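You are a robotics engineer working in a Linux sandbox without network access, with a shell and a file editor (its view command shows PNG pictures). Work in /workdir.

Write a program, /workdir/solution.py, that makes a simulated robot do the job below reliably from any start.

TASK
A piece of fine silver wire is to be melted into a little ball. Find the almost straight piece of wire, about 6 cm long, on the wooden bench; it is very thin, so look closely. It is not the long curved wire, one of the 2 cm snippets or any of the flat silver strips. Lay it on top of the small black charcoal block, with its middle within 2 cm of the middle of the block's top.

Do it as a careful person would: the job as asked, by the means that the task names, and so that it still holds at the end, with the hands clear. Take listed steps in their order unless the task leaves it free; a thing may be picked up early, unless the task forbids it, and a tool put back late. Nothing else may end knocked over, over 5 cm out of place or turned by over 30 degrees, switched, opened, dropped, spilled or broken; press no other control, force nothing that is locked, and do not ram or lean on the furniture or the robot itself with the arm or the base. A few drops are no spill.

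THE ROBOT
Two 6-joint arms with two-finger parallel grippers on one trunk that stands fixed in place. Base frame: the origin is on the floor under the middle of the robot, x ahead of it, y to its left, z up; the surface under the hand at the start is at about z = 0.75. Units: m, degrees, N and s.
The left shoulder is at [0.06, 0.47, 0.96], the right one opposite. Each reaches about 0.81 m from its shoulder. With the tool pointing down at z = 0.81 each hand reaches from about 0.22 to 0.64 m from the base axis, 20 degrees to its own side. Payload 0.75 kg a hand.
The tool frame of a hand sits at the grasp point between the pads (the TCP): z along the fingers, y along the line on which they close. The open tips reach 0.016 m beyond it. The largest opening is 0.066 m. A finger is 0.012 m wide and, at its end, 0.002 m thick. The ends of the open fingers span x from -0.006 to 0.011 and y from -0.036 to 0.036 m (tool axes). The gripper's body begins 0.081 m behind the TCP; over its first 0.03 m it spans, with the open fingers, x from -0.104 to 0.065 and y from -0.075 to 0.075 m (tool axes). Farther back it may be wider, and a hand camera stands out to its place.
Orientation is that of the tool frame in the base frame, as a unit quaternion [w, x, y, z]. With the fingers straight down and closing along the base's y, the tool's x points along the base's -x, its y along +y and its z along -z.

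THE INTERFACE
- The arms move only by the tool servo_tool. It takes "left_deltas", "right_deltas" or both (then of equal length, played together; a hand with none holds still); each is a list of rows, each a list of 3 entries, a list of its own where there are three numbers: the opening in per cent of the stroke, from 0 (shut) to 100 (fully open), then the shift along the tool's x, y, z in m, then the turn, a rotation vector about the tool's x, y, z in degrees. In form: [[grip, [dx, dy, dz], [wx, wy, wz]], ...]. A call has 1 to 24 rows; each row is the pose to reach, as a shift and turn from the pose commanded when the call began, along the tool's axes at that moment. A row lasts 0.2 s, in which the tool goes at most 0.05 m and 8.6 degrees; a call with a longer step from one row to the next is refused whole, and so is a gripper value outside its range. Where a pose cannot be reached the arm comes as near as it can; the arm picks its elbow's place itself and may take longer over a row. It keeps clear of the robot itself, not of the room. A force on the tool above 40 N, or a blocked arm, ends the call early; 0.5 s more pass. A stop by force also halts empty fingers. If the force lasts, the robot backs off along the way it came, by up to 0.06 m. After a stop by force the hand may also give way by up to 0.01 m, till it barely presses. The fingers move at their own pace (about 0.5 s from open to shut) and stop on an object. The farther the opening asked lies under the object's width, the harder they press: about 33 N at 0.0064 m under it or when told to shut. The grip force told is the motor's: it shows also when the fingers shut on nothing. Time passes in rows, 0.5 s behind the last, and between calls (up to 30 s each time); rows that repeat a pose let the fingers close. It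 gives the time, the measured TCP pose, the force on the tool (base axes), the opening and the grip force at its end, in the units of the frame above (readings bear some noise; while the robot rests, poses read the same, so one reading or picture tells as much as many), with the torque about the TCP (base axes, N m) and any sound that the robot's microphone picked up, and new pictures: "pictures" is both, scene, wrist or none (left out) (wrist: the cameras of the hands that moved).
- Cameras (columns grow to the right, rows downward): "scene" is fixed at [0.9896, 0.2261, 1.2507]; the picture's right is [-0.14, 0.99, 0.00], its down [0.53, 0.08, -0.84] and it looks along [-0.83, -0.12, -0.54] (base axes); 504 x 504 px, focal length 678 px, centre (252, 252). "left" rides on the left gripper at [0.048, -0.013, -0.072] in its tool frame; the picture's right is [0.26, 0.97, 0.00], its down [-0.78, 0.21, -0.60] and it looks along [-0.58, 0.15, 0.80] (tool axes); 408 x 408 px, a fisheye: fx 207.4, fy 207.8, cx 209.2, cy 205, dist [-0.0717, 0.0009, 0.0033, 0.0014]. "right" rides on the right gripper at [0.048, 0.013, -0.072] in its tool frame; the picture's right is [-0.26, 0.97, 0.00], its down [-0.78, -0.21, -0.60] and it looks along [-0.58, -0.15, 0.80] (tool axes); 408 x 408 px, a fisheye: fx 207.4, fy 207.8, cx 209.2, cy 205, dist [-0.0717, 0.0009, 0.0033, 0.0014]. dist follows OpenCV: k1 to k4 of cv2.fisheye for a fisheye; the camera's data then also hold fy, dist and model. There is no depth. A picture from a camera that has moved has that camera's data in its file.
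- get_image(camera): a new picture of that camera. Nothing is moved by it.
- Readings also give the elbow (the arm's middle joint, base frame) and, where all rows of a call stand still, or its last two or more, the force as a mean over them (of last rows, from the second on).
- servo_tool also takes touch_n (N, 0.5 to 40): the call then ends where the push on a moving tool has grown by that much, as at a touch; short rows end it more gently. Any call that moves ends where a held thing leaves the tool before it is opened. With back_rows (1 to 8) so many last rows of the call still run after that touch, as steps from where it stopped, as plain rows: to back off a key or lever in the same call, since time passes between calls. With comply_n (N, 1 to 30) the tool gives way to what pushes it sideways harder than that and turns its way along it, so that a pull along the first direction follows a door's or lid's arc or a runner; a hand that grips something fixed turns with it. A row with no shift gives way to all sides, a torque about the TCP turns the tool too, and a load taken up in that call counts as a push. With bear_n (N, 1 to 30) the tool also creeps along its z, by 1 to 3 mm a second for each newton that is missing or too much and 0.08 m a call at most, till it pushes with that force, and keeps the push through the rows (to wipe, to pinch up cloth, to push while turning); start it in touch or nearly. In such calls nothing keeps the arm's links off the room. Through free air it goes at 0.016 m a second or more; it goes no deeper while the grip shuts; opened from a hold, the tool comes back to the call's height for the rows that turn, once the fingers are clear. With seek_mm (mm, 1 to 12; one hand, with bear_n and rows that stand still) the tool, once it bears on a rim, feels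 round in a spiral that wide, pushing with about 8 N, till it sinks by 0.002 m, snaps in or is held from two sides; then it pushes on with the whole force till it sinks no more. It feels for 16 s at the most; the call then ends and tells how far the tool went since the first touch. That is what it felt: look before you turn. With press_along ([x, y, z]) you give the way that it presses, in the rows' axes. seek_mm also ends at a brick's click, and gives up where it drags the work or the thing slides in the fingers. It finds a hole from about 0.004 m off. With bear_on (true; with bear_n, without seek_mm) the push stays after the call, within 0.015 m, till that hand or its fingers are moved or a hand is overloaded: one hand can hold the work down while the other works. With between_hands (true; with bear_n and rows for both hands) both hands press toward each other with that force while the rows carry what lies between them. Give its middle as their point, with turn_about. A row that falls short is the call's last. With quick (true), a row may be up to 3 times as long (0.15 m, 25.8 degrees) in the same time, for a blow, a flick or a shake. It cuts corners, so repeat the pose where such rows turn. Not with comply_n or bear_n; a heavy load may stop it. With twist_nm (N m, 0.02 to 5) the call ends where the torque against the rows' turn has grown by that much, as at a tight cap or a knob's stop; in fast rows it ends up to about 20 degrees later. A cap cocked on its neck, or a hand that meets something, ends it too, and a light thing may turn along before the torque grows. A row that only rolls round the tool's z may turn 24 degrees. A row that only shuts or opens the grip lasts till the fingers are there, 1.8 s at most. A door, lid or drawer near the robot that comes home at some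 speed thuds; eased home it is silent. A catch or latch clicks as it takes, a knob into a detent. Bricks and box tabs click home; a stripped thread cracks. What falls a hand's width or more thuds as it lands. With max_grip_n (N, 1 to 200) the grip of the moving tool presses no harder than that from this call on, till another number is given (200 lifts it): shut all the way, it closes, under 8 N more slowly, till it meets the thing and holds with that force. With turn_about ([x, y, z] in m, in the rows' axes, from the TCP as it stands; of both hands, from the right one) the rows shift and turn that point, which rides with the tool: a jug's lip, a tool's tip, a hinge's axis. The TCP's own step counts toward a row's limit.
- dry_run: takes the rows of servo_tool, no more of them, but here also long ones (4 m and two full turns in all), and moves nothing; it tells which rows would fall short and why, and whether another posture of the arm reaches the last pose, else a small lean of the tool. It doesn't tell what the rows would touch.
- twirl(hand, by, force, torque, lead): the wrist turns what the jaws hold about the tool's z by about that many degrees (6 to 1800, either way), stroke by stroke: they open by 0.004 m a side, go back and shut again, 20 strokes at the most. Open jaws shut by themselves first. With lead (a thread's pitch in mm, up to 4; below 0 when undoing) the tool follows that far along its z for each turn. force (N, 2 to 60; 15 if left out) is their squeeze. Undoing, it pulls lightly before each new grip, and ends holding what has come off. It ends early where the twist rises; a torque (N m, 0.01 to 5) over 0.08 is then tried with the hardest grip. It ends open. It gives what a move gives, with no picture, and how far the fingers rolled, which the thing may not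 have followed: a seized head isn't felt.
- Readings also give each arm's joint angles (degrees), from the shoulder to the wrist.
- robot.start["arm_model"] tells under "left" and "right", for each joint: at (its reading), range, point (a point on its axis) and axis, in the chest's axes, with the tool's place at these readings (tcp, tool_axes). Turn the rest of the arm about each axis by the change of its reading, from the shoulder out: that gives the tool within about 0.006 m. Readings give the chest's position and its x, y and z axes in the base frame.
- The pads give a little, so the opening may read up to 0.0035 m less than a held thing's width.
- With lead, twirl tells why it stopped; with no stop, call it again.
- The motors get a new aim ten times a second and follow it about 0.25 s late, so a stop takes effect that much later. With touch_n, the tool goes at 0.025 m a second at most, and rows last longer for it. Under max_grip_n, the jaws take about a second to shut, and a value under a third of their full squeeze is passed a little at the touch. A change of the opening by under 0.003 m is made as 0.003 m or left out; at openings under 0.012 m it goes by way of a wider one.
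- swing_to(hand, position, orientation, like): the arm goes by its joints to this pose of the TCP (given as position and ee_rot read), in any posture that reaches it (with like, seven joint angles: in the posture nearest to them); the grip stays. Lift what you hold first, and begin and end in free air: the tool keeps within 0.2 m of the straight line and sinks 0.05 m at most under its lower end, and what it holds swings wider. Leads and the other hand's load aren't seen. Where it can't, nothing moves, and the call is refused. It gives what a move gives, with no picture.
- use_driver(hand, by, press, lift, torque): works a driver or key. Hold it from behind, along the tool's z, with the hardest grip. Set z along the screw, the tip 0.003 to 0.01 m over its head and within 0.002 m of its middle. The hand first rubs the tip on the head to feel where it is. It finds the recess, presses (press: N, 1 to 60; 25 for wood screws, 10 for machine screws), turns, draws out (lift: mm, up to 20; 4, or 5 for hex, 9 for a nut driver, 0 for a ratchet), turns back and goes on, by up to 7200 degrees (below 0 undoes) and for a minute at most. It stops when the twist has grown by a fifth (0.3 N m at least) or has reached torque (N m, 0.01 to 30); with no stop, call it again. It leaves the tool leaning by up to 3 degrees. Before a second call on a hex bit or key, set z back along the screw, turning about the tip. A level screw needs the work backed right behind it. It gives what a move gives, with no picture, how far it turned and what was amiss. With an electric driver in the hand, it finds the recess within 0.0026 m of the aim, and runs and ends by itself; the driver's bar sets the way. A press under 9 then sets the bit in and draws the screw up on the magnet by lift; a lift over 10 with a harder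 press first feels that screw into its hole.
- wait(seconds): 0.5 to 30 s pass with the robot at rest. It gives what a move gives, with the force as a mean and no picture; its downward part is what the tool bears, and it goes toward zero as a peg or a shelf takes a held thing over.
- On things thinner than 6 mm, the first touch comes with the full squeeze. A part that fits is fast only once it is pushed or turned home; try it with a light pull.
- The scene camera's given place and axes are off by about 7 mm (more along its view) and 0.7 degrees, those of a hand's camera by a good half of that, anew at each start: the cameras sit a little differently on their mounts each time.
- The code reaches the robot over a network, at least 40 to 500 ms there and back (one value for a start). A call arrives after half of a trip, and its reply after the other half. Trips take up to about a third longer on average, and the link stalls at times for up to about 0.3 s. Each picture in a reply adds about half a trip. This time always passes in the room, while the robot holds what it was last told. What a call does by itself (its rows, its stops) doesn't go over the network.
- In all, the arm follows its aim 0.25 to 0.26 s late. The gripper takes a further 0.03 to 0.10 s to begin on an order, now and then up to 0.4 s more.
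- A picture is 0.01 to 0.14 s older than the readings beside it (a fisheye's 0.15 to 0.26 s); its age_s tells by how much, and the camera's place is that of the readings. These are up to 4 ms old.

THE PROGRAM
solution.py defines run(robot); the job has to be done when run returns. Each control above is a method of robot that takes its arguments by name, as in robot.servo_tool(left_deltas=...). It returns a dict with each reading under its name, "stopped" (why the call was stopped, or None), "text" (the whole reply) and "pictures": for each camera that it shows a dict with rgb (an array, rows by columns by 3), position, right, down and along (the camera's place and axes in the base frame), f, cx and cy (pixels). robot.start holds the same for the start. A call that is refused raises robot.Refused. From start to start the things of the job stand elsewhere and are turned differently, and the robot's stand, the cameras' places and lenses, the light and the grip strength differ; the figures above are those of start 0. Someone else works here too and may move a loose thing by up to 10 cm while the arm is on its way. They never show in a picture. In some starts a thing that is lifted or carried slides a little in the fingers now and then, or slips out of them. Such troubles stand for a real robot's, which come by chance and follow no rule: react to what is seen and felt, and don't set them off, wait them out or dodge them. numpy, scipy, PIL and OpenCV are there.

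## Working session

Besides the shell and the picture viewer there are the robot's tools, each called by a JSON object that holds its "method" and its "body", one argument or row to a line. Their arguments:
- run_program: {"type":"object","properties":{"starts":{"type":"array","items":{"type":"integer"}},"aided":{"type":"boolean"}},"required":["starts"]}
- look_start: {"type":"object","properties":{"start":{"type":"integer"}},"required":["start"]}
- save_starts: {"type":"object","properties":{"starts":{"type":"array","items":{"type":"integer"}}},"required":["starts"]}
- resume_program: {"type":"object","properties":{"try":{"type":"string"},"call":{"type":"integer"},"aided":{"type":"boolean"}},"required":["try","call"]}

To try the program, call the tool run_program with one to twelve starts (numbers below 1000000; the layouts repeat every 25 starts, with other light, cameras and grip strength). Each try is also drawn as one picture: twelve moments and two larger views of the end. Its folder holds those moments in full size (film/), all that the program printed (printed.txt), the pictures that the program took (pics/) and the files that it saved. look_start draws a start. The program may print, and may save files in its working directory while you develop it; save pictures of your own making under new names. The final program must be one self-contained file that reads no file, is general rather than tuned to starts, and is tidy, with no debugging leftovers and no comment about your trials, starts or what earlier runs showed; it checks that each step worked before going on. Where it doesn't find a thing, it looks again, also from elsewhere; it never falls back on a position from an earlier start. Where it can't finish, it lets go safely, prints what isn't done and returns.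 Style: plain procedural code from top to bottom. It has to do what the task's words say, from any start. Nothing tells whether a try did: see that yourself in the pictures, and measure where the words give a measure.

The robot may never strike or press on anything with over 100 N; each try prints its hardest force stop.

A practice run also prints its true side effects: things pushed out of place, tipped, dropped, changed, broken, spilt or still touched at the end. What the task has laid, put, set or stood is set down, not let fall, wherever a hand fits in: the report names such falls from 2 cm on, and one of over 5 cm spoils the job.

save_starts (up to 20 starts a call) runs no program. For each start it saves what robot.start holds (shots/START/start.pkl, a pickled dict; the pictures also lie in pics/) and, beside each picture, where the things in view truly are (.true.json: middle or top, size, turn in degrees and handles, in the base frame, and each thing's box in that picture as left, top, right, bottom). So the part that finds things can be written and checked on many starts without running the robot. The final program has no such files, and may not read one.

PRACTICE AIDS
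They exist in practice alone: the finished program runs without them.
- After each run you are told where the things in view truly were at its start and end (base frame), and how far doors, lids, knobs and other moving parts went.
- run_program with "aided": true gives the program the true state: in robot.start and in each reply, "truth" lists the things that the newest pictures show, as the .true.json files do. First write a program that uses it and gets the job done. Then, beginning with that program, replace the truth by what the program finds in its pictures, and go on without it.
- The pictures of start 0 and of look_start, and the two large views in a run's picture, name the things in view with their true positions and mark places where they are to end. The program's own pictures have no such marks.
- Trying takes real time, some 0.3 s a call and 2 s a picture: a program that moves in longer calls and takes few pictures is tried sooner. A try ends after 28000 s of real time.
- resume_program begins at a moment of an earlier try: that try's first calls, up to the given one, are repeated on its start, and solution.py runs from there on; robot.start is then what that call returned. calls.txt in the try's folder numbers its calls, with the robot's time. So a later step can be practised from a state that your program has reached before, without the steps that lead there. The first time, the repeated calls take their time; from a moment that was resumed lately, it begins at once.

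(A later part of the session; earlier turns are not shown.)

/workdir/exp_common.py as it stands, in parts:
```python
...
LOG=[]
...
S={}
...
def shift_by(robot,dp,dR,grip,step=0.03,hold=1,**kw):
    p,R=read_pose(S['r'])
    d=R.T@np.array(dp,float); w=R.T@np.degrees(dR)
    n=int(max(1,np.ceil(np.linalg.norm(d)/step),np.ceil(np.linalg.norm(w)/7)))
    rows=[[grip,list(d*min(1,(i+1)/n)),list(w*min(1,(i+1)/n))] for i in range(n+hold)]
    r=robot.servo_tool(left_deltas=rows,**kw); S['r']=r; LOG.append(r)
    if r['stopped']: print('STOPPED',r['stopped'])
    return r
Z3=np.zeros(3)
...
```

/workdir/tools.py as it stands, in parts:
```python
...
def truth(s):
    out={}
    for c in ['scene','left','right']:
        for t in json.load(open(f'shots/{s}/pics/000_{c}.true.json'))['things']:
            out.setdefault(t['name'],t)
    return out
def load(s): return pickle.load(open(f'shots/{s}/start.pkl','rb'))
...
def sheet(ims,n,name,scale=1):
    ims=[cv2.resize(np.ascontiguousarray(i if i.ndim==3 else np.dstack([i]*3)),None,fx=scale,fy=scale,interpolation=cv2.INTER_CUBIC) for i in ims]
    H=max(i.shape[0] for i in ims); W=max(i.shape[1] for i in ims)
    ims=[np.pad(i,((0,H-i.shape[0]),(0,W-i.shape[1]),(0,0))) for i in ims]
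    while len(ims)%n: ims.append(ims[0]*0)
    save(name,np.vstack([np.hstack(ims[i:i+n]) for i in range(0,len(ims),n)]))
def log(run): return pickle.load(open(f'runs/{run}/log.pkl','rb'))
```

```bash
cd /workdir; cat vis.py; cat tools.py
```

```text
import numpy as np, cv2
from scipy.spatial.transform import Rotation
from scipy.optimize import least_squares
BENCH_Z=0.75
def turn(v): return Rotation.from_rotvec(v).as_matrix()
def make_view(p):
    axes=Rotation.from_matrix(np.array([p['right'],p['down'],p['along']],float).T).as_matrix()
    return dict(rgb=np.asarray(p['rgb']),at=np.array(p['position'],float),axes=axes,f=np.array([p['f'],p.get('fy',p['f'])]),
                c=np.array([p['cx'],p['cy']])-0.5,dist=np.array(p['dist']) if p.get('model')=='fisheye' else None)
def project(view,P):
    q=(P-view['at'])@view['axes']
    r=np.hypot(q[...,0],q[...,1])+1e-9
    th=np.arctan2(r,q[...,2])
    if view['dist'] is None: rad=np.tan(np.minimum(th,1.4))
    else: rad=th*np.polyval(np.r_[view['dist'][::-1],1],np.minimum(th,1.6)**2)
    return q[...,:2]*(rad/r)[...,None]*view['f']+view['c']
def rays(view,uv):
    m=(np.asarray(uv,float)-view['c'])/view['f']
    r=np.hypot(m[...,0],m[...,1])+1e-9
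    if view['dist'] is None: th=np.arctan(r)
    else:
        th=r
        for _ in range(12): th=r/np.polyval(np.r_[view['dist'][::-1],1],np.minimum(th,1.6)**2)
    return np.concatenate([m*(np.sin(th)/r)[...,None],np.cos(th)[...,None]],-1)@view['axes'].T
def sample(view,img,P,interp=cv2.INTER_LINEAR):
    uv=project(view,P).astype(np.float32)
    return cv2.remap(img,uv[...,0],uv[...,1],interp)
def grid(x0,x1,y0,y1,step,z=BENCH_Z):
    X,Y=np.meshgrid(np.arange(x0,x1,step),np.arange(y0,y1,step),indexing='ij')
    return np.dstack([X,Y,np.full_like(X,z)])
MAP=grid(0.2,0.75,-0.25,0.42,0.001)
def blur(a,s): return cv2.GaussianBlur(a,(0,0),s)
def disc(r): return cv2.getStructuringElement(cv2.MORPH_ELLIPSE,(2*r+1,2*r+1))
def wood_mask(view):
    lg=np.log(blur(view['rgb'].astype(np.float32),0.8)+4)
    feat=np.dstack([lg.mean(2),lg[...,0]-lg[...,2],lg[...,1]-(lg[...,0]+lg[...,2])/2])
    s=sample(view,feat,grid(0.3,0.58,-0.08,0.24,0.004)).reshape(-1,3)
    s=s[s[:,0]>np.percentile(s[:,0],90)-0.7]
    m=np.median(s,0)
    d=feat-m
    view['feat']=feat; view['wood_colour']=m
    return ((d[...,0]>-0.5)&(d[...,0]<0.5)&(np.abs(d[...,1])<0.3)&(np.abs(d[...,2])<0.08)).astype(np.uint8)
def grain(view):
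    if 'wood' not in view: view['wood']=wood_mask(view)
    inner=cv2.erode(view['wood'],disc(2)).astype(np.float32)
    uv=project(view,MAP).astype(np.float32)
    g=cv2.remap(view['feat'][...,0],uv[...,0],uv[...,1],cv2.INTER_LINEAR)
    m=(cv2.remap(inner,uv[...,0],uv[...,1],cv2.INTER_LINEAR)>0.99).astype(np.float32)
    d=MAP-view['at']; dist=np.linalg.norm(d,axis=2)
    m*=dist**2/np.abs(d[...,2])/view['f'][0]<0.0035
    sm=lambda a,s: blur(a*m,s)/(blur(m,s)+1e-4)
    h=sm(g,1.0)-sm(g,5.0)
    h=np.clip(h/np.sqrt(sm(h*h,8)+1e-5),-2,2)*m
    return h,m
def register(view,ref,reaches=(35,12,5,3),verbose=False):
    view=dict(view); at0,axes0=view['at'],view['axes']
    for reach in reaches:
        h,m=grain(view)
        half=24 if reach>8 else 16
        A=[];B=[];W=[]
        gx,gy=np.gradient(h)
        e=half+reach
        for i in range(e,h.shape[0]-e,16):
            for j in range(e,h.shape[1]-e,16):
                box=np.s_[i-half:i+half+1,j-half:j+half+1]
                if m[box].mean()<0.6 or ref[1][box].mean()<0.5: continue
                c=cv2.matchTemplate(ref[0][i-e:i+e+1,j-e:j+e+1],h[box],cv2.TM_CCORR)/np.sqrt((h[box]**2).sum()*h[box].size*0.8)
                a,b=np.unravel_index(c.argmax(),c.shape)
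                if c[a,b]<0.3 or min(a,b)==0 or max(a,b)==2*reach: continue
                caa=2*c[a,b]-c[a-1,b]-c[a+1,b]+1e-6; cbb=2*c[a,b]-c[a,b-1]-c[a,b+1]+1e-6
                da=(c[a+1,b]-c[a-1,b])/2/caa; db=(c[a,b+1]-c[a,b-1])/2/cbb
                A.append(MAP[i,j]); B.append(MAP[i,j,:2]+0.001*np.array([a+da-reach,b+db-reach])); W.append(np.sqrt([caa,cbb])*c[a,b])
        if len(A)<8: return None
        A=np.array(A);B=np.array(B);W=np.array(W); W/=np.median(W)
        local=(A-view['at'])@view['axes']
        def misses(x):
            d=local@(turn(x[3:])@axes0).T; at=at0+x[:3]
            return at[:2]+d[:,:2]*((BENCH_Z-at[2])/d[:,2:])-B
        x=np.r_[view['at']-at0,Rotation.from_matrix(view['axes']@axes0.T).as_rotvec()]
        for s in (reach*0.0004,reach*0.0002,max(reach*0.0001,0.0005)):
            x=least_squares(lambda x:np.r_[(misses(x)*W).ravel()/s,x[:3]/0.015,x[3:]/0.08],x,loss='cauchy',x_scale=[.01]*3+[.05]*3).x
        view['at']=at0+x[:3]; view['axes']=turn(x[3:])@axes0
        err=np.linalg.norm(misses(x),axis=1)
        view['agree']=int((err<0.0015).sum()); view['tried']=len(A)
        if verbose: print(reach,len(A),view['agree'],np.round(np.median(err)*1000,2),np.round(x[:3]*1000,1),np.round(np.degrees(x[3:]),2))
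    return view

WIRE_LENGTH=0.058; WIRE_BOW=0.0024
STEP=0.0005
def unit(deg): return np.array([np.cos(np.radians(deg)),np.sin(np.radians(deg)),0.0])
def line_evidence(view,centre,reach,heading,z=BENCH_Z):
    """rows across, columns along heading"""
    t=np.arange(-reach,reach+STEP/2,STEP)
    P=np.array([centre[0],centre[1],z])+t[:,None,None]*unit(heading+90)+t[None,:,None]*unit(heading)
    return P
def flat_view(view,centre,reach,z=BENCH_Z):
    t=np.arange(-reach,reach+STEP/2,STEP)
    P=np.array([centre[0],centre[1],z])+t[:,None,None]*unit(90)+t[None,:,None]*unit(0)
    lum=np.log(view['rgb'].astype(np.float32).mean(2)+6)
    if 'wood' not in view: view['wood']=wood_mask(view)
    ok=(view['feat'][...,0]>view['wood_colour'][0]-0.7).astype(np.float32)
    return sample(view,lum,P,cv2.INTER_CUBIC),sample(view,ok,P)
def wire_candidates(view,centre,reach,count=5,headings=np.arange(-90,90,2.5),dbg=None):
    L,ok=flat_view(view,centre,reach)
    n=L.shape[0]; mid=(n-1)/2
    pixel=np.linalg.norm(view['at']-[centre[0],centre[1],BENCH_Z])/view['f'][0]
    d=int(np.clip(round(1.7*pixel/STEP),3,5))
    found=[]
    best=np.full((n,n),-9,np.float32)
    for heading in headings:
        M=cv2.getRotationMatrix2D((mid,mid),float(heading),1)
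        l=cv2.warpAffine(L,M,(n,n),flags=cv2.INTER_CUBIC,borderMode=cv2.BORDER_REPLICATE)
        m=cv2.warpAffine(ok,M,(n,n))
        s=cv2.blur(l,(7,1)); a,b=np.roll(s,d,0),np.roll(s,-d,0)
        a2,b2=np.roll(s,d+3,0),np.roll(s,-d-3,0)
        lo=np.minimum(np.minimum(a,b),np.minimum(a2,b2)+0.04); hi=np.maximum(np.maximum(a,b),np.maximum(a2,b2)-0.04)
        e=np.maximum(lo-l,l-hi)
        e=cv2.dilate(e,np.ones((2,5),np.uint8))
        e=np.clip(e/0.2,0,1)*np.roll(m,d+3,0)*np.roll(m,-d-3,0)
        e=cv2.blur(e,(10,1))
        for side in (1,-1):
            def part(u,off=0): 
                return np.roll(e,(-int(round(side*WIRE_BOW*(2*u/WIRE_LENGTH)**2/STEP))+off,-int(round(u/STEP))),(0,1))
            parts=[part(u) for u in (np.arange(12)-5.5)*WIRE_LENGTH/12]
            thirds=[sum(parts[i:i+3])/3 for i in range(0,12,3)]
            on=0.5*sum(thirds)/4+0.5*np.minimum.reduce(thirds)
            beside=(np.roll(on,6,0)+np.roll(on,-6,0)+np.roll(on,9,0)+np.roll(on,-9,0))/4
            beyond=np.maximum(*[cv2.dilate((part(k*0.0335)+part(k*0.0385))/2,np.ones((3,1),np.uint8)) for k in (1,-1)])
            score=on-beside-0.5*np.maximum(beyond-beside,0)
            for _ in range(3):
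                i,j=np.unravel_index(score.argmax(),score.shape)
                p=np.array([centre[0],centre[1],BENCH_Z])+(i-mid)*STEP*unit(heading+90)+(j-mid)*STEP*unit(heading)
                found.append(dict(score=float(score[i,j]),at=p,heading=heading,side=side,on=float(on[i,j]),beyond=float(beyond[i,j])))
                score[max(i-8,0):i+8,max(j-60,0):j+60]=-9
    found.sort(key=lambda w:-w['score']); out=[]
    for w in found:
        if all(abs((w['at']-o['at'])@unit(o['heading']+90))>0.005 or np.linalg.norm(w['at']-o['at'])>0.04 for o in out): out.append(w)
        if len(out)==count: break
    return out
import json,pickle,numpy as np,cv2
def truth(s):
    out={}
    for c in ['scene','left','right']:
        for t in json.load(open(f'shots/{s}/pics/000_{c}.true.json'))['things']:
            out.setdefault(t['name'],t)
    return out
def load(s): return pickle.load(open(f'shots/{s}/start.pkl','rb'))
def save(n,rgb): cv2.imwrite(n,np.ascontiguousarray(rgb[...,::-1]) if rgb.ndim==3 else rgb)
def project(p,P):
    P=np.asarray(P,float); d=P-p['position']
    x=d@p['right']; y=d@p['down']; z=d@p['along']
    if p.get('model')=='fisheye':
        r=np.hypot(x,y)+1e-12; th=np.arctan2(r,z); k=p['dist']; t2=th*th
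        td=th*(1+t2*(k[0]+t2*(k[1]+t2*(k[2]+t2*k[3]))))
        return p['cx']+p['f']*td*x/r, p['cy']+p['fy']*td*y/r
    return p['cx']+p['f']*x/z, p['cy']+p.get('fy',p['f'])*y/z
def top(p,x0,x1,y0,y1,res,z=0.75):
    X,Y=np.meshgrid(np.arange(x1,x0,-res),np.arange(y1,y0,-res),indexing='ij')
    u,v=project(p,np.dstack([X,Y,X*0+z]))
    return cv2.remap(p['rgb'],(u-.5).astype('f4'),(v-.5).astype('f4'),cv2.INTER_CUBIC)
def sheet(ims,n,name,scale=1):
    ims=[cv2.resize(np.ascontiguousarray(i if i.ndim==3 else np.dstack([i]*3)),None,fx=scale,fy=scale,interpolation=cv2.INTER_CUBIC) for i in ims]
    H=max(i.shape[0] for i in ims); W=max(i.shape[1] for i in ims)
    ims=[np.pad(i,((0,H-i.shape[0]),(0,W-i.shape[1]),(0,0))) for i in ims]
    while len(ims)%n: ims.append(ims[0]*0)
    save(name,np.vstack([np.hstack(ims[i:i+n]) for i in range(0,len(ims),n)]))
def log(run): return pickle.load(open(f'runs/{run}/log.pkl','rb'))
```

```bash
cd /workdir; python -c "
from tools import *
t=truth(0)
for k,v in t.items():
    if 'wire' in k or 'snip' in k or 'strip' in k or 'offcut' in k or 'block' in k: print(v)
"; cat runs/007_start3/printed.txt | cut -c1-220 | tail -40; cat runs/006_start0/printed.txt | cut -c1-220 | tail -60
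```

```text
{'name': 'short silver wire', 'centre': [0.541, 0.146, 0.75], 'size': [0.054, 0.024, 0.001], 'yaw': -90.0, 'tilt': 0, 'foot_top_z': [0.75, 0.751], 'box': [204, 422, 261, 434]}
{'name': 'charcoal block', 'centre': [0.501, 0.057, 0.76], 'size': [0.07, 0.034, 0.02], 'yaw': 32.0, 'tilt': 0, 'foot_top_z': [0.75, 0.77], 'box': [130, 351, 182, 417]}
{'name': 'soldering block', 'centre': [0.408, 0.456, 0.786], 'size': [0.14, 0.1, 0.013], 'yaw': -69.0, 'tilt': 0, 'foot_top_z': [0.779, 0.792], 'box': [459, 313, 504, 387]}
{'name': 'steel bench block', 'centre': [0.35, -0.3, 0.76], 'size': [0.1, 0.1, 0.02], 'yaw': -86.0, 'tilt': 0, 'foot_top_z': [0.75, 0.77]}
{'name': 'thin silver offcut', 'centre': [0.447, 0.086, 0.75], 'size': [0.026, 0.011, 0.0], 'yaw': -90.0, 'tilt': 0, 'foot_top_z': [0.75, 0.75], 'box': [183, 356, 207, 360]}
{'name': 'short silver offcut', 'centre': [0.394, 0.228, 0.75], 'size': [0.028, 0.007, 0.0], 'yaw': -90.0, 'tilt': 0, 'foot_top_z': [0.75, 0.75], 'box': [314, 337, 338, 343]}
=== lean 0 grip 0.1 force 200 press 5
  settle 2 [ 0.3 -0.3  0.1] [-0.3 -0.1 -0.4]
look hover 173 187 shift [-0.1 -3.2 -7.6] twist [-0.5  0.7  1.4] tip [ 0.3391 -0.0046  0.7854]
  settle 3 [-0.9  1.2 -2.6] [0.4 0.  0.1]
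look low 97 105 shift [-0.  -3.1 -7.9] twist [-0.5  0.7  1.5] tip [0.3362 0.0019 0.762 ]
  settle 3 [-0.8  0.5 -2. ] [-0.1  0.2 -0.3]
    touch gap 0.012 F 0.1 [-5.3, 10.1, 6.4] [0.3407, -0.0093, 0.7661] [([0.342, -0.006, 0.75], -91.0, 0, [0.75, 0.751])]
    narrow gap 0.0044 F 1.4 [-9.5, 15.9, 6.2] [0.3407, -0.0093, 0.7661] [([0.342, -0.006, 0.75], -91.0, 0, [0.75, 0.751])]
    press gap 0.0044 F 1.2 [-9.9, 16.9, 10.1] [0.3408, -0.0093, 0.7661] [([0.342, -0.006, 0.75], -91.0, 0, [0.75, 0.751])]
look down 68 73 shift [-0.3 -2.9 -8.1] twist [-0.5  0.7  1.5] tip [0.3354 0.002  0.7508]
    off along/across/up [-1.9 -0.8  0.8] tilt [ 0.1  0.3 -0.3]
    shut gap 0.0 F 31.1 [-9.6, 15.7, 9.3] [0.3408, -0.0098, 0.7663] [([0.341, -0.007, 0.751], -89.0, 20, [0.743, 0.759])]
    lifted gap 0.0 F 25.5 [-2.5, 2.1, -8.5] [0.3367, -0.0022, 0.7791] [([0.341, -0.006, 0.75], -90.0, 0, [0.75, 0.751])]
=== lean 0 grip 0.6 force 200 press 2
  settle 2 [ 0.6 -1.   1.5] [-0.   0.1  0.2]
look hover 175 189 shift [-0.1 -3.2 -7.5] twist [-0.5  0.8  1.4] tip [ 0.3387 -0.0054  0.787 ]
  settle 3 [ 0.2  0.6 -1.7] [0.  0.  0.3]
look low 102 108 shift [ 0.1 -3.  -7.8] twist [-0.5  0.7  1.4] tip [0.3361 0.0018 0.763 ]
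  settle 2 [ 0.   0.  -0.6] [ 0.2  0.1 -0.2]
    touch gap 0.012 F 0.0 [-10.7, 18.1, 5.6] [0.3411, -0.0105, 0.7661] [([0.341, -0.006, 0.75], -90.0, 0, [0.75, 0.751])]
    narrow gap 0.0042 F 0.4 [-0.5, -0.5, 8.7] [0.3407, -0.0115, 0.7661] [([0.341, -0.006, 0.75], -90.0, 0, [0.75, 0.751])]
    press gap 0.0042 F 0.3 [-0.2, 0.4, 8.1] [0.3407, -0.0115, 0.7661] [([0.341, -0.006, 0.75], -90.0, 0, [0.75, 0.751])]
look down 74 78 shift [-0.  -2.7 -7.6] twist [-0.5  0.7  1.5] tip [ 3.354e-01 -2.000e-04  7.512e-01]
    off along/across/up [ 0.9 -0.7  1.2] tilt [-0.   0.1 -0.3]
    shut gap 0.0 F 25.8 [1.6, -4.7, 7.3] [0.3408, -0.0127, 0.767] [([0.34, -0.007, 0.75], -90.0, 2, [0.749, 0.751])]
    lifted gap 0.0 F 25.7 [0.7, -2.9, -7.2] [0.3376, -0.0057, 0.7859] [([0.34, -0.007, 0.75], -90.0, 0, [0.75, 0.751])]
=== lean 15 grip 0.1 force 200 press 2
  settle 2 [ 1.5  0.7 -0.4] [-0.2  0.1 -0.1]
look hover 155 161 shift [ 1.2 -4.3 -5.6] twist [-0.7  0.9  1.4] tip [ 0.3394 -0.0055  0.7866]
  settle 1 [-0.8  2.1 -1.8] [ 0.3 -0.1 -0.1]
look low 91 99 shift [ 1.6 -4.5 -5.6] twist [-0.6  0.8  1.5] tip [ 0.3362 -0.0022  0.7632]
  settle 1 [-1.   1.6 -2.9] [ 0.  -0.1  0.4]
    touch gap 0.012 F 0.0 [-5.7, 11.0, 8.3] [0.3386, -0.0101, 0.7678] [([0.34, -0.007, 0.75], -90.0, 0, [0.75, 0.751])]
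    narrow gap 0.004 F 0.4 [-5.0, 9.5, 9.6] [0.3364, -0.0115, 0.7678] [([0.337, -0.008, 0.75], -88.0, 0, [0.75, 0.751])]
    press gap 0.004 F 0.4 [-8.2, 10.8, 7.1] [0.3364, -0.0115, 0.7678] [([0.337, -0.008, 0.75], -88.0, 0, [0.75, 0.751])]
look down 62 69 shift [ 1.2 -4.3 -6.1] twist [-0.5  0.8  1.7] tip [ 0.3332 -0.004   0.7508]
    off along/across/up [-1.6 -3.   0.8] tilt [0.  0.3 0.4]
    shut gap 0.0 F 25.7 [-1.0, 2.5, 10.0] [0.3369, -0.0116, 0.7678] []
    lifted gap 0.0 F 25.4 [-0.7, 0.5, -8.9] [0.3331, -0.0041, 0.7865] []
scene []
  settle 3 [ 0.2 -0.1  3. ] [-0.1 -0.4  0.1]
set down [([0.548, 0.147, 0.75], -98.0, 0, [0.75, 0.751])]
released [([0.548, 0.147, 0.75], -98.0, 0, [0.75, 0.751])]
=== lean 0 force 8 press 2
look hover 149 158 shift [ -3.6 -10.5  -2.7] twist [-1.8  0.1  3.3] tip [0.5326 0.1473 0.8141]
{'score': 0.8513745069503784, 'at': array([0.53819114, 0.14284378, 0.75      ]), 'heading': np.float64(-75.0), 'side': 1, 'on': 0.9586676359176636, 'beyond': 0.1375138759613037}
  settle 2 [ 0.8 -0.8 -1.1] [-0.1 -0.1 -0. ]
look low 100 113 shift [ -4.3 -10.4  -2.7] twist [-1.8 -0.   3.3] tip [0.537  0.1469 0.774 ]
  settle 4 [-0.7  0.3 -2.8] [-0.1  0.1  0. ]
chest axes: [[1.0, 0.0, 0.0002], [0.0, 1.0, 0.0], [-0.0002, 0.0, 1.0]] [-9.4, 6.7, 10.1] [0.5458, 0.1478, 0.7651]
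look down 65 72 shift [ -4.3 -10.7  -2.8] twist [-1.9 -0.   3.4] tip [0.5357 0.1484 0.7496]
off along/across/up [-1.  -1.  -0.4] tilt [-0.1  0.2  0.2]
shut 0.0 1.2 [8.7, -5.7, 10.5] [0.5458, 0.1455, 0.7657] [([0.546, 0.145, 0.75], -98.0, 1, [0.75, 0.751])]
lifted 0.0 0.1 [0.5369, 0.1513, 0.7809] [([0.543, 0.147, 0.75], -98.0, 0, [0.75, 0.751])]
  settle 4 [-0.2  0.6 -0.9] [0.1 0.1 0. ]
set down [([0.543, 0.147, 0.75], -98.0, 0, [0.75, 0.751])]
released [([0.531, 0.144, 0.75], -104.0, 0, [0.75, 0.751])]
=== lean 15 force 3 press 2
look hover 153 162 shift [ -2.6 -10.2  -0.2] twist [-1.9  0.6  3.4] tip [0.5444 0.1421 0.8274]
{'score': 0.7854064106941223, 'at': array([0.52155687, 0.13919671, 0.75      ]), 'heading': np.float64(-81.0), 'side': 1, 'on': 0.9061159491539001, 'beyond': 0.1935521364212036}
  settle 1 [ 0.2 -0.5 -1. ] [ 0.1 -0.2  0.2]
look low 95 101 shift [ -2.8 -10.8  -0.6] twist [-1.8  0.6  3.7] tip [0.5216 0.1382 0.7736]
  settle 3 [-0.1 -0.  -2.5] [ 0.  -0.  -0.2]
chest axes: [[1.0, 0.0, 0.0002], [0.0, 1.0, -0.0001], [-0.0002, 0.0001, 1.0]] [-20.2, 13.5, 10.1] [0.528, 0.1421, 0.7658]
look down 60 71 shift [ -3.1 -10.7  -0.4] twist [-1.7  0.6  3.7] tip [0.5209 0.1395 0.7499]
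off along/across/up [-0.4 -0.6 -0.1] tilt [ 0.2  0.1 -0.2]
shut 0.0097 2.2 [-15.0, 9.9, 9.6] [0.5285, 0.1412, 0.7657] [([0.531, 0.144, 0.75], -104.0, 0, [0.75, 0.751])]
lifted 0.0 23.4 [0.5214, 0.144, 0.7861] [([0.509, 0.141, 0.75], -57.0, 180, [0.75, 0.751])]
  settle 6 [-2.5  0.5 -2.5] [ 0.   0.6 -0.2]
set down [([0.509, 0.141, 0.75], -57.0, 180, [0.75, 0.751])]
released [([0.509, 0.141, 0.75], -57.0, 180, [0.75, 0.751])]
=== lean 28 force 3 press 2
look hover 144 157 shift [-1.3 -9.4  1.2] twist [-1.7  1.1  3.6] tip [0.5299 0.1362 0.8256]
{'score': 0.8408540487289429, 'at': array([0.50490197, 0.13575228, 0.75      ]), 'heading': np.float64(-80.0), 'side': -1, 'on': 0.9871166348457336, 'beyond': 0.2069377899169922}
  settle 1 [ 0.6  1.7 -0.9] [-0.3 -0.  -0.1]
look low 94 107 shift [-0.4 -9.5  1.6] twist [-1.6  0.8  3.8] tip [0.5064 0.1374 0.7745]
  settle 3 [-0.6 -0.5 -1.1] [ 0.1 -0.1 -0.1]
chest axes: [[1.0, 0.0, 0.0001], [0.0, 1.0, 0.0], [-0.0001, 0.0, 1.0]] [-15.1, 10.6, 8.8] [0.5102, 0.1384, 0.7659]
look down 56 68 shift [-1.3 -9.2  0.9] twist [-1.5  1.   3.9] tip [0.5054 0.1335 0.7497]
off along/across/up [ 2.3  0.1 -0.3] tilt [0.2 0.1 0. ]
shut 0.0 12.3 [-12.6, 7.4, 6.2] [0.5119, 0.1361, 0.7667] [([0.511, 0.141, 0.75], -56.0, 179, [0.75, 0.751])]
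lifted 0.0 12.4 [0.5048, 0.1394, 0.7907] [([0.506, 0.142, 0.75], -56.0, 180, [0.75, 0.751])]
  settle 3 [-1.5  2.4 -1.9] [0.4 0.6 0.1]
set down [([0.506, 0.142, 0.75], -56.0, 180, [0.75, 0.751])]
STOPPED stopped in row 1 (left hand): the force on the tool passed its limit at 40 N (the readings are from after the stop); the commanded pose is now the measured one
released [([0.496, 0.141, 0.75], -59.0, 180, [0.75, 0.751])]
=== lean 0 force 200 press 2
look hover 136 153 shift [ -4.  -10.8  -2.5] twist [-2.   0.1  3.4] tip [0.5048 0.1311 0.8029]
{'score': 0.6569249629974365, 'at': array([0.49241818, 0.13494294, 0.75      ]), 'heading': np.float64(-84.0), 'side': -1, 'on': 0.9939060211181641, 'beyond': 0.5704993009567261}
  settle 1 [-1.1  1.7 -2.9] [0.3 0.1 0.7]
look low 89 108 shift [ -4.2 -11.5  -2.7] twist [-1.9  0.   3.6] tip [0.4907 0.1409 0.7718]
  settle 2 [-0.3  0.2 -2.3] [-0.1  0.1 -0.2]
stops so far: 1, the hardest at 40 N [-3.8, 1.5, 11.1] [0.5012, 0.1387, 0.765]
look down 65 77 shift [ -4.4 -11.5  -2.5] twist [-1.9  0.1  3.6] tip [0.493  0.1392 0.7497]
off along/across/up [ 0.8  1.1 -0.3] tilt [-0.4 -0.2 -0.3]
shut 0.0 25.4 [-10.9, 7.5, 10.5] [0.4999, 0.1377, 0.7649] [([0.49, 0.138, 0.75], -79.0, 180, [0.75, 0.751])]
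lifted 0.0 25.9 [0.4949, 0.1436, 0.784] [([0.487, 0.139, 0.75], -75.0, 180, [0.75, 0.751])]
  settle 4 [-0.9  0.5  0.7] [-0.   0.1  0.1]
set down [([0.487, 0.139, 0.75], -75.0, 180, [0.75, 0.751])]
released [([0.484, 0.14, 0.75], -77.0, 180, [0.75, 0.751])]
```

```bash
cd /workdir; python -c "
from tools import *
L=log('007_start3')
ims=[]
for i,r in enumerate(L):
    if r.get('pictures') and 'left' in r['pictures']:
        print(i,r.get('tag'),r.get('left_finger_gap'),r.get('left_position'))
        if r.get('left_finger_gap',1)<0.005: ims.append(r['pictures']['left']['rgb'][150:290,150:290])
sheet(ims,3,'tmp/a.png',3)
"; cat runs/007_start3/calls.txt | cut -c1-150 | head -40
```

```text
0 None 0.0659 [0.3466, 0.2342, 0.9678]
3 survey 0.0659 [0.427, 0.0499, 0.951]
6 hover 0.0401 [0.3481, -0.0183, 0.7968]
10 low 0.012 [0.3443, -0.0081, 0.7769]
19 down 0.0042 [0.3423, -0.009, 0.7661]
20 None 0.0 [0.3423, -0.0098, 0.7669]
21 None 0.0 [0.3391, -0.0031, 0.7847]
25 hover 0.0401 [0.3439, -0.0156, 0.8003]
29 low 0.012 [0.3413, -0.0092, 0.7771]
36 down 0.0044 [0.3408, -0.0093, 0.7661]
37 None 0.0 [0.3408, -0.0098, 0.7663]
38 None 0.0 [0.3367, -0.0022, 0.7791]
42 hover 0.0401 [0.344, -0.0163, 0.8018]
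46 low 0.012 [0.3414, -0.0092, 0.7781]
52 down 0.0042 [0.3407, -0.0115, 0.7661]
53 None 0.0 [0.3408, -0.0127, 0.767]
54 None 0.0 [0.3376, -0.0057, 0.7859]
58 hover 0.0401 [0.3424, -0.013, 0.8031]
60 low 0.012 [0.3389, -0.0096, 0.7796]
65 down 0.004 [0.3364, -0.0115, 0.7678]
66 None 0.0 [0.3369, -0.0116, 0.7678]
67 None 0.0 [0.3331, -0.0041, 0.7865]
1 2.2 s servo_tool
2 4.4 s servo_tool
3 8.9 s servo_tool
4 12.1 s servo_tool
5 13.4 s servo_tool
6 13.6 s get_image
7 15.6 s servo_tool
8 16.9 s servo_tool
9 18.0 s servo_tool
10 18.3 s get_image
11 20.0 s servo_tool
12 21.3 s servo_tool
13 22.6 s servo_tool
14 24.0 s servo_tool
15 25.3 s servo_tool
16 27.2 s servo_tool
17 29.0 s servo_tool
18 30.9 s servo_tool
19 31.1 s get_image
20 33.6 s servo_tool
21 37.8 s servo_tool
22 39.5 s servo_tool
23 40.8 s servo_tool
24 41.9 s servo_tool
25 42.1 s get_image
26 44.3 s servo_tool
27 45.4 s servo_tool
28 46.5 s servo_tool
29 46.8 s get_image
30 48.6 s servo_tool
31 49.7 s servo_tool
32 50.8 s servo_tool
33 52.8 s servo_tool
34 54.5 s servo_tool
35 56.4 s servo_tool
36 56.6 s get_image
37 59.2 s servo_tool
38 63.4 s servo_tool
39 65.0 s servo_tool
40 66.3 s servo_tool
```

View /workdir/tmp/a.png

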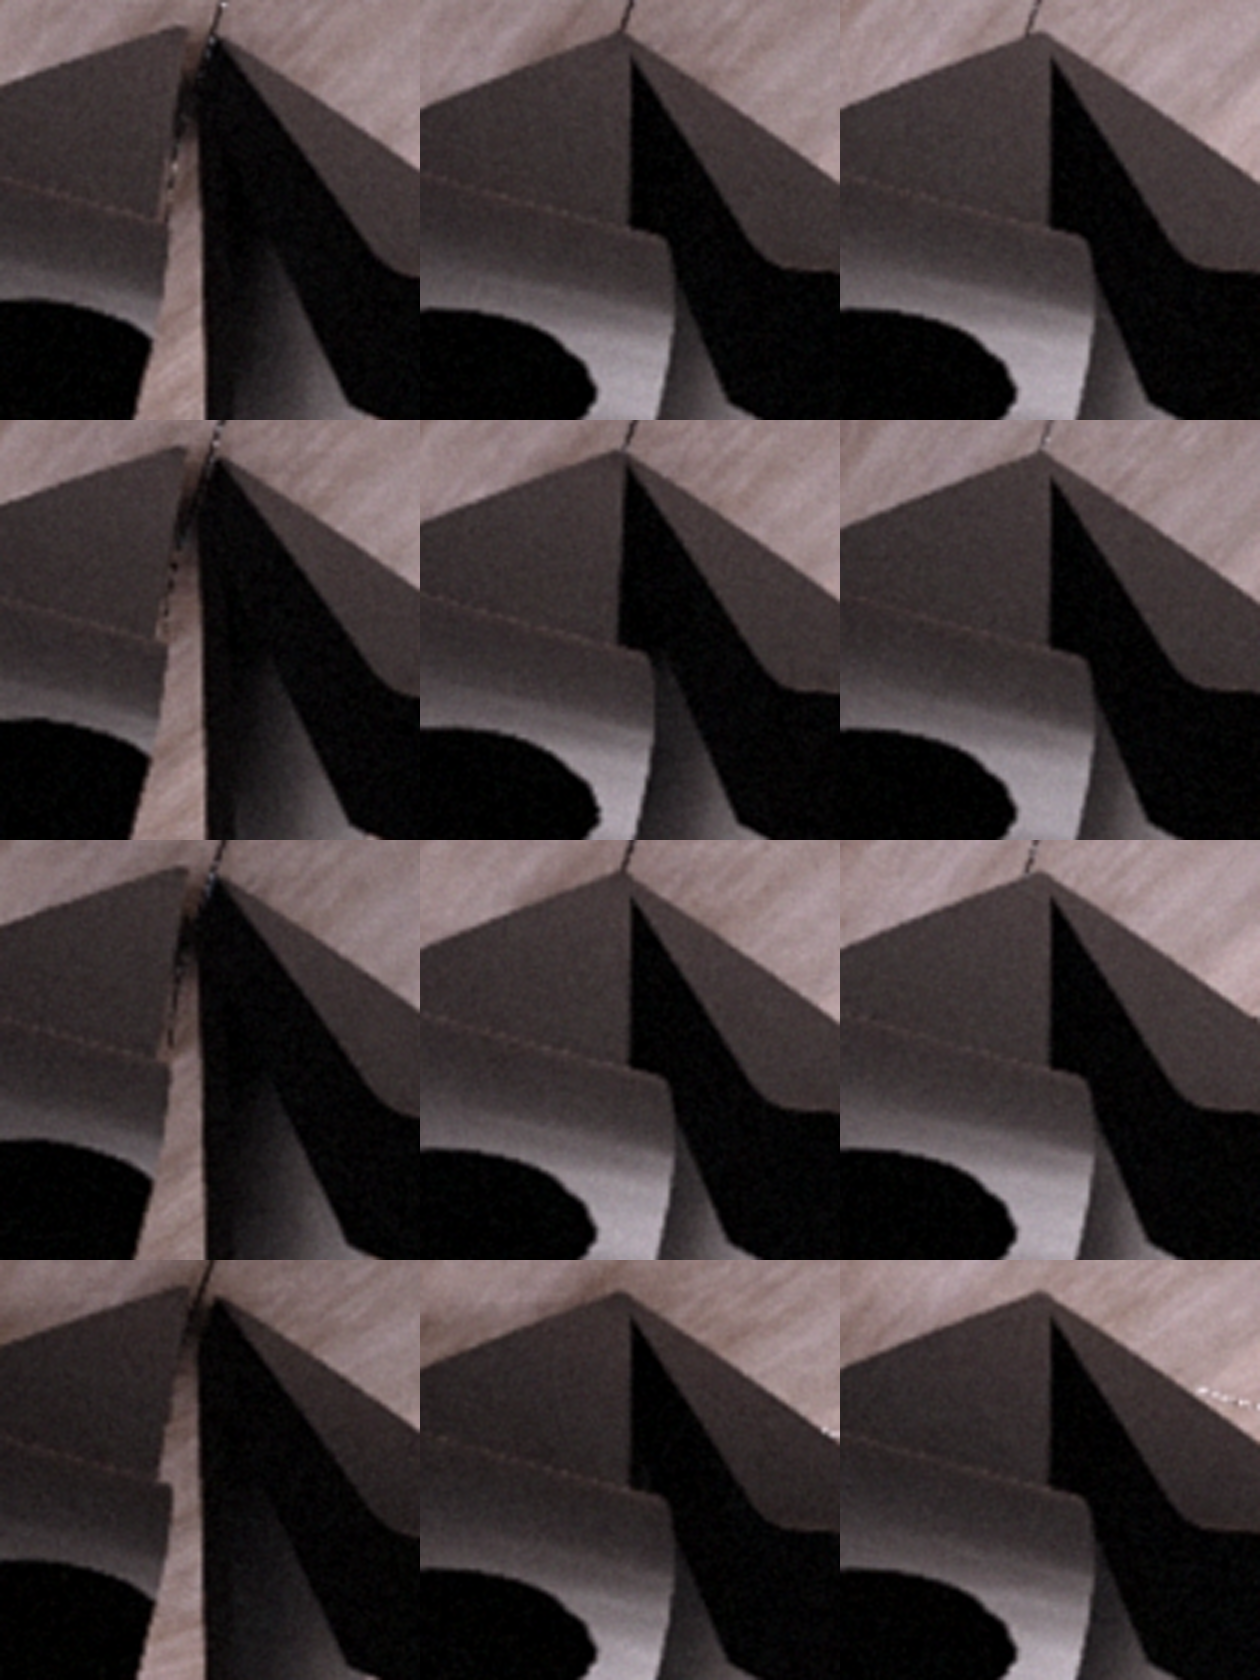

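```bash
cd /workdir; python -c "
from tools import *
for s in range(15):
    t=truth(s); w=t.get('short silver wire'); b=t.get('charcoal block')
    d=lambda c,k:np.hypot(c[0]-.06,c[1]-k*.47)
    print(s,w and (w['centre'][:2],w['yaw'],round(d(w['centre'],1),3),round(d(w['centre'],-1),3)),b and (b['centre'][:2],b['yaw'],round(d(b['centre'],1),3),round(d(b['centre'],-1),3)), np.round(load(s)['chest position'],3))
"
cat > exp5.py <<'EOF'
def g(robot,grip,hold=4,**kw):
    r=shift_by(robot,Z3,Z3,grip,hold=hold,**kw); return (r['left_finger_gap'],r['left_finger_force'])
def trial(robot):
    r=robot.start; S['r']=r
    for start in (18,6):
        for grip in (3,2,1.5,1.2,1.0,0.9,0.75):
            g(robot,40); a=g(robot,start); print('from',a,'to',grip,g(robot,grip),g(robot,grip))
    for f in (1,2,3,5,8,12,20):
        g(robot,40,max_grip_n=200); a=g(robot,6); print('max',f,a,g(robot,0,hold=1,max_grip_n=f),g(robot,0),g(robot,0),g(robot,0))
    g(robot,40,max_grip_n=200); a=g(robot,0); print('full',a,[g(robot,0,max_grip_n=f) for f in (20,12,8,5,3,1)])
    g(robot,40,max_grip_n=200); a=g(robot,0); print('full then open',a,[g(robot,x) for x in (1,1.5,2,3)])
EOF
(cat vis.py exp_common.py exp5.py) > solution.py
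```

```text
0 ([0.541, 0.146], -90.0, np.float64(0.58), np.float64(0.782)) ([0.501, 0.057], 32.0, np.float64(0.604), np.float64(0.687)) [-0.    0.    0.96]
1 None ([0.568, 0.169], 11.0, np.float64(0.59), np.float64(0.816)) [ 0.   -0.    0.96]
2 ([0.354, 0.12], -90.0, np.float64(0.457), np.float64(0.659)) ([0.488, 0.017], -32.0, np.float64(0.623), np.float64(0.648)) [ 0.   -0.    0.96]
3 ([0.345, -0.005], -90.0, np.float64(0.554), np.float64(0.545)) ([0.613, 0.098], 179.0, np.float64(0.666), np.float64(0.793)) [ 0.   -0.    0.96]
4 None ([0.593, 0.199], -160.0, np.float64(0.598), np.float64(0.855)) [-0.    0.    0.96]
5 None ([0.529, 0.084], -25.0, np.float64(0.607), np.float64(0.726)) [-0.   -0.    0.96]
6 ([0.437, 0.131], -90.0, np.float64(0.507), np.float64(0.709)) ([0.522, 0.137], 95.0, np.float64(0.57), np.float64(0.763)) [-0.    0.    0.96]
7 ([0.337, 0.201], -90.0, np.float64(0.386), np.float64(0.726)) ([0.495, 0.158], 25.0, np.float64(0.535), np.float64(0.764)) [-0.    0.    0.96]
8 ([0.518, 0.155], -90.0, np.float64(0.556), np.float64(0.775)) ([0.606, 0.094], -169.0, np.float64(0.663), np.float64(0.785)) [-0.   -0.    0.96]
9 ([0.52, 0.035], -90.0, np.float64(0.633), np.float64(0.683)) ([0.595, 0.082], -176.0, np.float64(0.661), np.float64(0.769)) [-0.   -0.    0.96]
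10 ([0.404, 0.121], -90.0, np.float64(0.49), np.float64(0.684)) ([0.537, 0.136], -84.0, np.float64(0.582), np.float64(0.771)) [-0.    0.    0.96]
11 ([0.446, 0.06], -90.0, np.float64(0.563), np.float64(0.656)) ([0.578, 0.056], 2.0, np.float64(0.663), np.float64(0.738)) [-0.    0.    0.96]
12 ([0.406, 0.024], -89.0, np.float64(0.564), np.float64(0.603)) ([0.457, 0.107], -120.0, np.float64(0.538), np.float64(0.7)) [ 0.   -0.    0.96]
13 ([0.422, 0.091], -90.0, np.float64(0.524), np.float64(0.668)) ([0.629, 0.174], -11.0, np.float64(0.641), np.float64(0.859)) [0.   0.   0.96]
14 None ([0.557, 0.162], -11.0, np.float64(0.585), np.float64(0.804)) [ 0.   -0.    0.96]
```

{"method": "run_program", "body": {
  "starts": [3],
  "aided": true
}}

```text
start 3: the program crashed; ended at 0 s after 0 calls; force stops 0; side effects: none; picture: runs/008_start3/film.png
truly, at the start (base frame, m): short silver wire middle [0.345, -0.005, 0.75], turned -90.0 degrees; charcoal block middle [0.613, 0.098, 0.76], turned 179.0 degrees; silver bezel strip middle [0.328, 0.204, 0.751], turned -90.0 degrees; long silver offcut middle [0.38, 0.231, 0.75], turned -90.0 degrees; first silver bezel strip bend middle [0.336, 0.186, 0.75], turned to 0.0 degrees (shut 0.0, open 80.0); short silver offcut middle [0.394, 0.228, 0.75], turned -90.0 degrees; second silver bezel strip bend middle [0.345, 0.17, 0.75], turned to 0.0 degrees (shut 0.0, open 80.0); brass tweezers middle [0.44, 0.221, 0.755], turned 46.0 degrees; third silver bezel strip bend middle [0.352, 0.154, 0.751], turned to 0.0 degrees (shut 0.0, open 80.0); brass tweezers arm middle [0.439, 0.227, 0.755], turned to -0.0 degrees (shut 0.0, open 4.0); fourth silver bezel strip bend middle [0.358, 0.141, 0.752], turned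 to 0.0 degrees (shut 0.0, open 80.0); soldering pick middle [0.434, 0.177, 0.754], turned 43.0 degrees; silver star plate middle [0.464, 0.143, 0.75], turned -90.0 degrees; silver star plate middle [0.487, 0.176, 0.75], turned -90.0 degrees; torch igniter button middle [0.585, -0.075, 0.897], slid to -0.0 (shut 0.0, open 0.005); torch gas knob middle [0.585, -0.1, 0.875], turned to 0.0 degrees (shut 0.0, open 120.0)
truly, at the end (base frame, m): short silver wire middle [0.345, -0.005, 0.75], turned -90.0 degrees; charcoal block middle [0.613, 0.098, 0.76], turned 179.0 degrees; silver bezel strip middle [0.328, 0.204, 0.751], turned -90.0 degrees; long silver offcut middle [0.38, 0.231, 0.75], turned -90.0 degrees; first silver bezel strip bend middle [0.336, 0.186, 0.75], turned to 0.0 degrees (shut 0.0, open 80.0); short silver offcut middle [0.394, 0.228, 0.75], turned -90.0 degrees; second silver bezel strip bend middle [0.345, 0.17, 0.75], turned to 0.0 degrees (shut 0.0, open 80.0); brass tweezers middle [0.44, 0.221, 0.755], turned 46.0 degrees; third silver bezel strip bend middle [0.352, 0.154, 0.751], turned to 0.0 degrees (shut 0.0, open 80.0); brass tweezers arm middle [0.439, 0.227, 0.755], turned to -0.0 degrees (shut 0.0, open 4.0); fourth silver bezel strip bend middle [0.358, 0.141, 0.752], turned to 0.0 degrees (shut 0.0, open 80.0); soldering pick middle [0.434, 0.177, 0.754], turned 43.0 degrees; silver star plate middle [0.464, 0.143, 0.75], turned -90.0 degrees; silver star plate middle [0.487, 0.176, 0.75], turned -90.0 degrees; torch igniter button middle [0.585, -0.075, 0.897], slid to -0.0 (shut 0.0, open 0.005); torch gas knob middle [0.585, -0.1, 0.875], turned to 0.0 degrees (shut 0.0, open 120.0)
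truly, parts that move: first silver bezel strip bend turns from 0 (shut) to 80 (open) degrees: 0 at the start, 0 to 0 on the way, 0 at the end; second silver bezel strip bend turns from 0 (shut) to 80 (open) degrees: 0 at the start, 0 to 0 on the way, 0 at the end; third silver bezel strip bend turns from 0 (shut) to 80 (open) degrees: 0 at the start, 0 to 0 on the way, 0 at the end; brass tweezers arm turns from 0 (shut) to 4 (open) degrees: -0 at the start, -0 to -0 on the way, -0 at the end; fourth silver bezel strip bend turns from 0 (shut) to 80 (open) degrees: 0 at the start, 0 to 0 on the way, 0 at the end; torch igniter button slides from 0 (shut) to 5 (open) mm: -0 at the start, -0 to -0 on the way, -0 at the end; torch gas knob turns from 0 (shut) to 120 (open) degrees: 0 at the start, 0 to 0 on the way, 0 at the end
Traceback (most recent call last):
KeyError: 'run'
```

```bash
cd /workdir; cat >> exp_common.py <<'EOF'
def run(robot):
    try: trial(robot)
    finally: pickle.dump(LOG,open('log.pkl','wb'))
EOF
(cat vis.py exp_common.py exp5.py) > solution.py
```

```text
(no output)
```

{"method": "run_program", "body": {
  "starts": [3],
  "aided": true
}}

```text
start 3: the program ran to its end; ended at 205 s after 112 calls; force stops 0; side effects: none; picture: runs/009_start3/film.png
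truly, at the start (base frame, m): short silver wire middle [0.345, -0.005, 0.75], turned -90.0 degrees; charcoal block middle [0.613, 0.098, 0.76], turned 179.0 degrees; silver bezel strip middle [0.328, 0.204, 0.751], turned -90.0 degrees; long silver offcut middle [0.38, 0.231, 0.75], turned -90.0 degrees; first silver bezel strip bend middle [0.336, 0.186, 0.75], turned to 0.0 degrees (shut 0.0, open 80.0); short silver offcut middle [0.394, 0.228, 0.75], turned -90.0 degrees; second silver bezel strip bend middle [0.345, 0.17, 0.75], turned to 0.0 degrees (shut 0.0, open 80.0); brass tweezers middle [0.44, 0.221, 0.755], turned 46.0 degrees; third silver bezel strip bend middle [0.352, 0.154, 0.751], turned to 0.0 degrees (shut 0.0, open 80.0); brass tweezers arm middle [0.439, 0.227, 0.755], turned to -0.0 degrees (shut 0.0, open 4.0); fourth silver bezel strip bend middle [0.358, 0.141, 0.752], turned to 0.0 degrees (shut 0.0, open 80.0); soldering pick middle [0.434, 0.177, 0.754], turned 43.0 degrees; silver star plate middle [0.464, 0.143, 0.75], turned -90.0 degrees; silver star plate middle [0.487, 0.176, 0.75], turned -90.0 degrees; torch igniter button middle [0.585, -0.075, 0.897], slid to -0.0 (shut 0.0, open 0.005); torch gas knob middle [0.585, -0.1, 0.875], turned to 0.0 degrees (shut 0.0, open 120.0)
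truly, at the end (base frame, m): short silver wire middle [0.345, -0.005, 0.75], turned -90.0 degrees; charcoal block middle [0.613, 0.098, 0.76], turned 179.0 degrees; silver bezel strip middle [0.328, 0.204, 0.751], turned -90.0 degrees; long silver offcut middle [0.38, 0.231, 0.75], turned -90.0 degrees; short silver offcut middle [0.394, 0.228, 0.75], turned -90.0 degrees; first silver bezel strip bend middle [0.336, 0.186, 0.75], turned to 0.0 degrees (shut 0.0, open 80.0); second silver bezel strip bend middle [0.345, 0.17, 0.75], turned to 0.0 degrees (shut 0.0, open 80.0); brass tweezers middle [0.44, 0.221, 0.755], turned 46.0 degrees; third silver bezel strip bend middle [0.352, 0.154, 0.751], turned to 0.0 degrees (shut 0.0, open 80.0); brass tweezers arm middle [0.439, 0.227, 0.755], turned to -0.0 degrees (shut 0.0, open 4.0); fourth silver bezel strip bend middle [0.358, 0.141, 0.752], turned to 0.0 degrees (shut 0.0, open 80.0); soldering pick middle [0.434, 0.177, 0.754], turned 43.0 degrees; silver star plate middle [0.464, 0.143, 0.75], turned -90.0 degrees; silver star plate middle [0.487, 0.176, 0.75], turned -90.0 degrees; torch igniter button middle [0.585, -0.075, 0.897], slid to -0.0 (shut 0.0, open 0.005); torch gas knob middle [0.585, -0.1, 0.875], turned to 0.0 degrees (shut 0.0, open 120.0)
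truly, parts that move: first silver bezel strip bend turns from 0 (shut) to 80 (open) degrees: 0 at the start, 0 to 0 on the way, 0 at the end; second silver bezel strip bend turns from 0 (shut) to 80 (open) degrees: 0 at the start, 0 to 0 on the way, 0 at the end; third silver bezel strip bend turns from 0 (shut) to 80 (open) degrees: 0 at the start, 0 to 0 on the way, 0 at the end; brass tweezers arm turns from 0 (shut) to 4 (open) degrees: -0 at the start, -0 to -0 on the way, -0 at the end; fourth silver bezel strip bend turns from 0 (shut) to 80 (open) degrees: 0 at the start, 0 to 0 on the way, 0 at the end; torch igniter button slides from 0 (shut) to 5 (open) mm: -0 at the start, -0 to -0 on the way, -0 at the end; torch gas knob turns from 0 (shut) to 120 (open) degrees: 0 at the start, 0 to 0 on the way, 0 at the end
from (0.012, 0.1) to 3 (0.0021, 0.1) (0.0021, 0.0)
from (0.012, 0.0) to 2 (0.0021, 0.1) (0.0021, 0.1)
from (0.012, 0.2) to 1.5 (0.0, 25.6) (0.0, 25.7)
from (0.012, 0.1) to 1.2 (0.0, 25.7) (0.0, 25.7)
from (0.012, 0.2) to 1.0 (0.0, 25.7) (0.0, 25.8)
from (0.012, 0.3) to 0.9 (0.0, 25.7) (0.0, 26.1)
from (0.012, 0.0) to 0.75 (0.0, 25.8) (0.0, 26.1)
from (0.004, 0.3) to 3 (0.0021, 0.1) (0.0021, 0.1)
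from (0.004, 0.1) to 2 (0.0019, 0.0) (0.0019, 0.1)
from (0.004, 0.1) to 1.5 (0.0, 25.1) (0.0, 25.6)
from (0.004, 0.1) to 1.2 (0.0, 25.4) (0.0, 26.1)
from (0.004, 0.0) to 1.0 (0.0, 25.9) (0.0, 26.2)
from (0.004, 0.0) to 0.9 (0.0, 26.4) (0.0, 25.6)
from (0.004, 0.0) to 0.75 (0.0, 26.2) (0.0, 25.9)
max 1 (0.004, 0.1) (0.0, 19.0) (0.0, 19.4) (0.0, 19.3) (0.0, 19.3)
max 2 (0.004, 0.0) (0.0, 19.4) (0.0, 19.1) (0.0, 19.4) (0.0, 18.8)
max 3 (0.004, 0.1) (0.0, 19.8) (0.0, 19.3) (0.0, 19.6) (0.0, 18.8)
max 5 (0.004, 0.1) (0.0, 19.1) (0.0, 19.3) (0.0, 19.1) (0.0, 19.3)
max 8 (0.004, 0.0) (0.0, 19.1) (0.0, 19.1) (0.0, 19.2) (0.0, 18.7)
max 12 (0.004, 0.0) (0.0, 19.0) (0.0, 19.1) (0.0, 19.2) (0.0, 19.4)
max 20 (0.004, 0.0) (0.0, 19.8) (0.0, 19.8) (0.0, 19.6) (0.0, 18.8)
full (0.0, 26.2) [(0.0, 25.9), (0.0, 25.5), (0.0, 25.9), (0.0, 26.0), (0.0, 25.9), (0.0, 25.8)]
full then open (0.0, 25.9) [(0.0, 25.8), (0.0, 25.7), (0.0021, 0.0), (0.0021, 0.1)]
```

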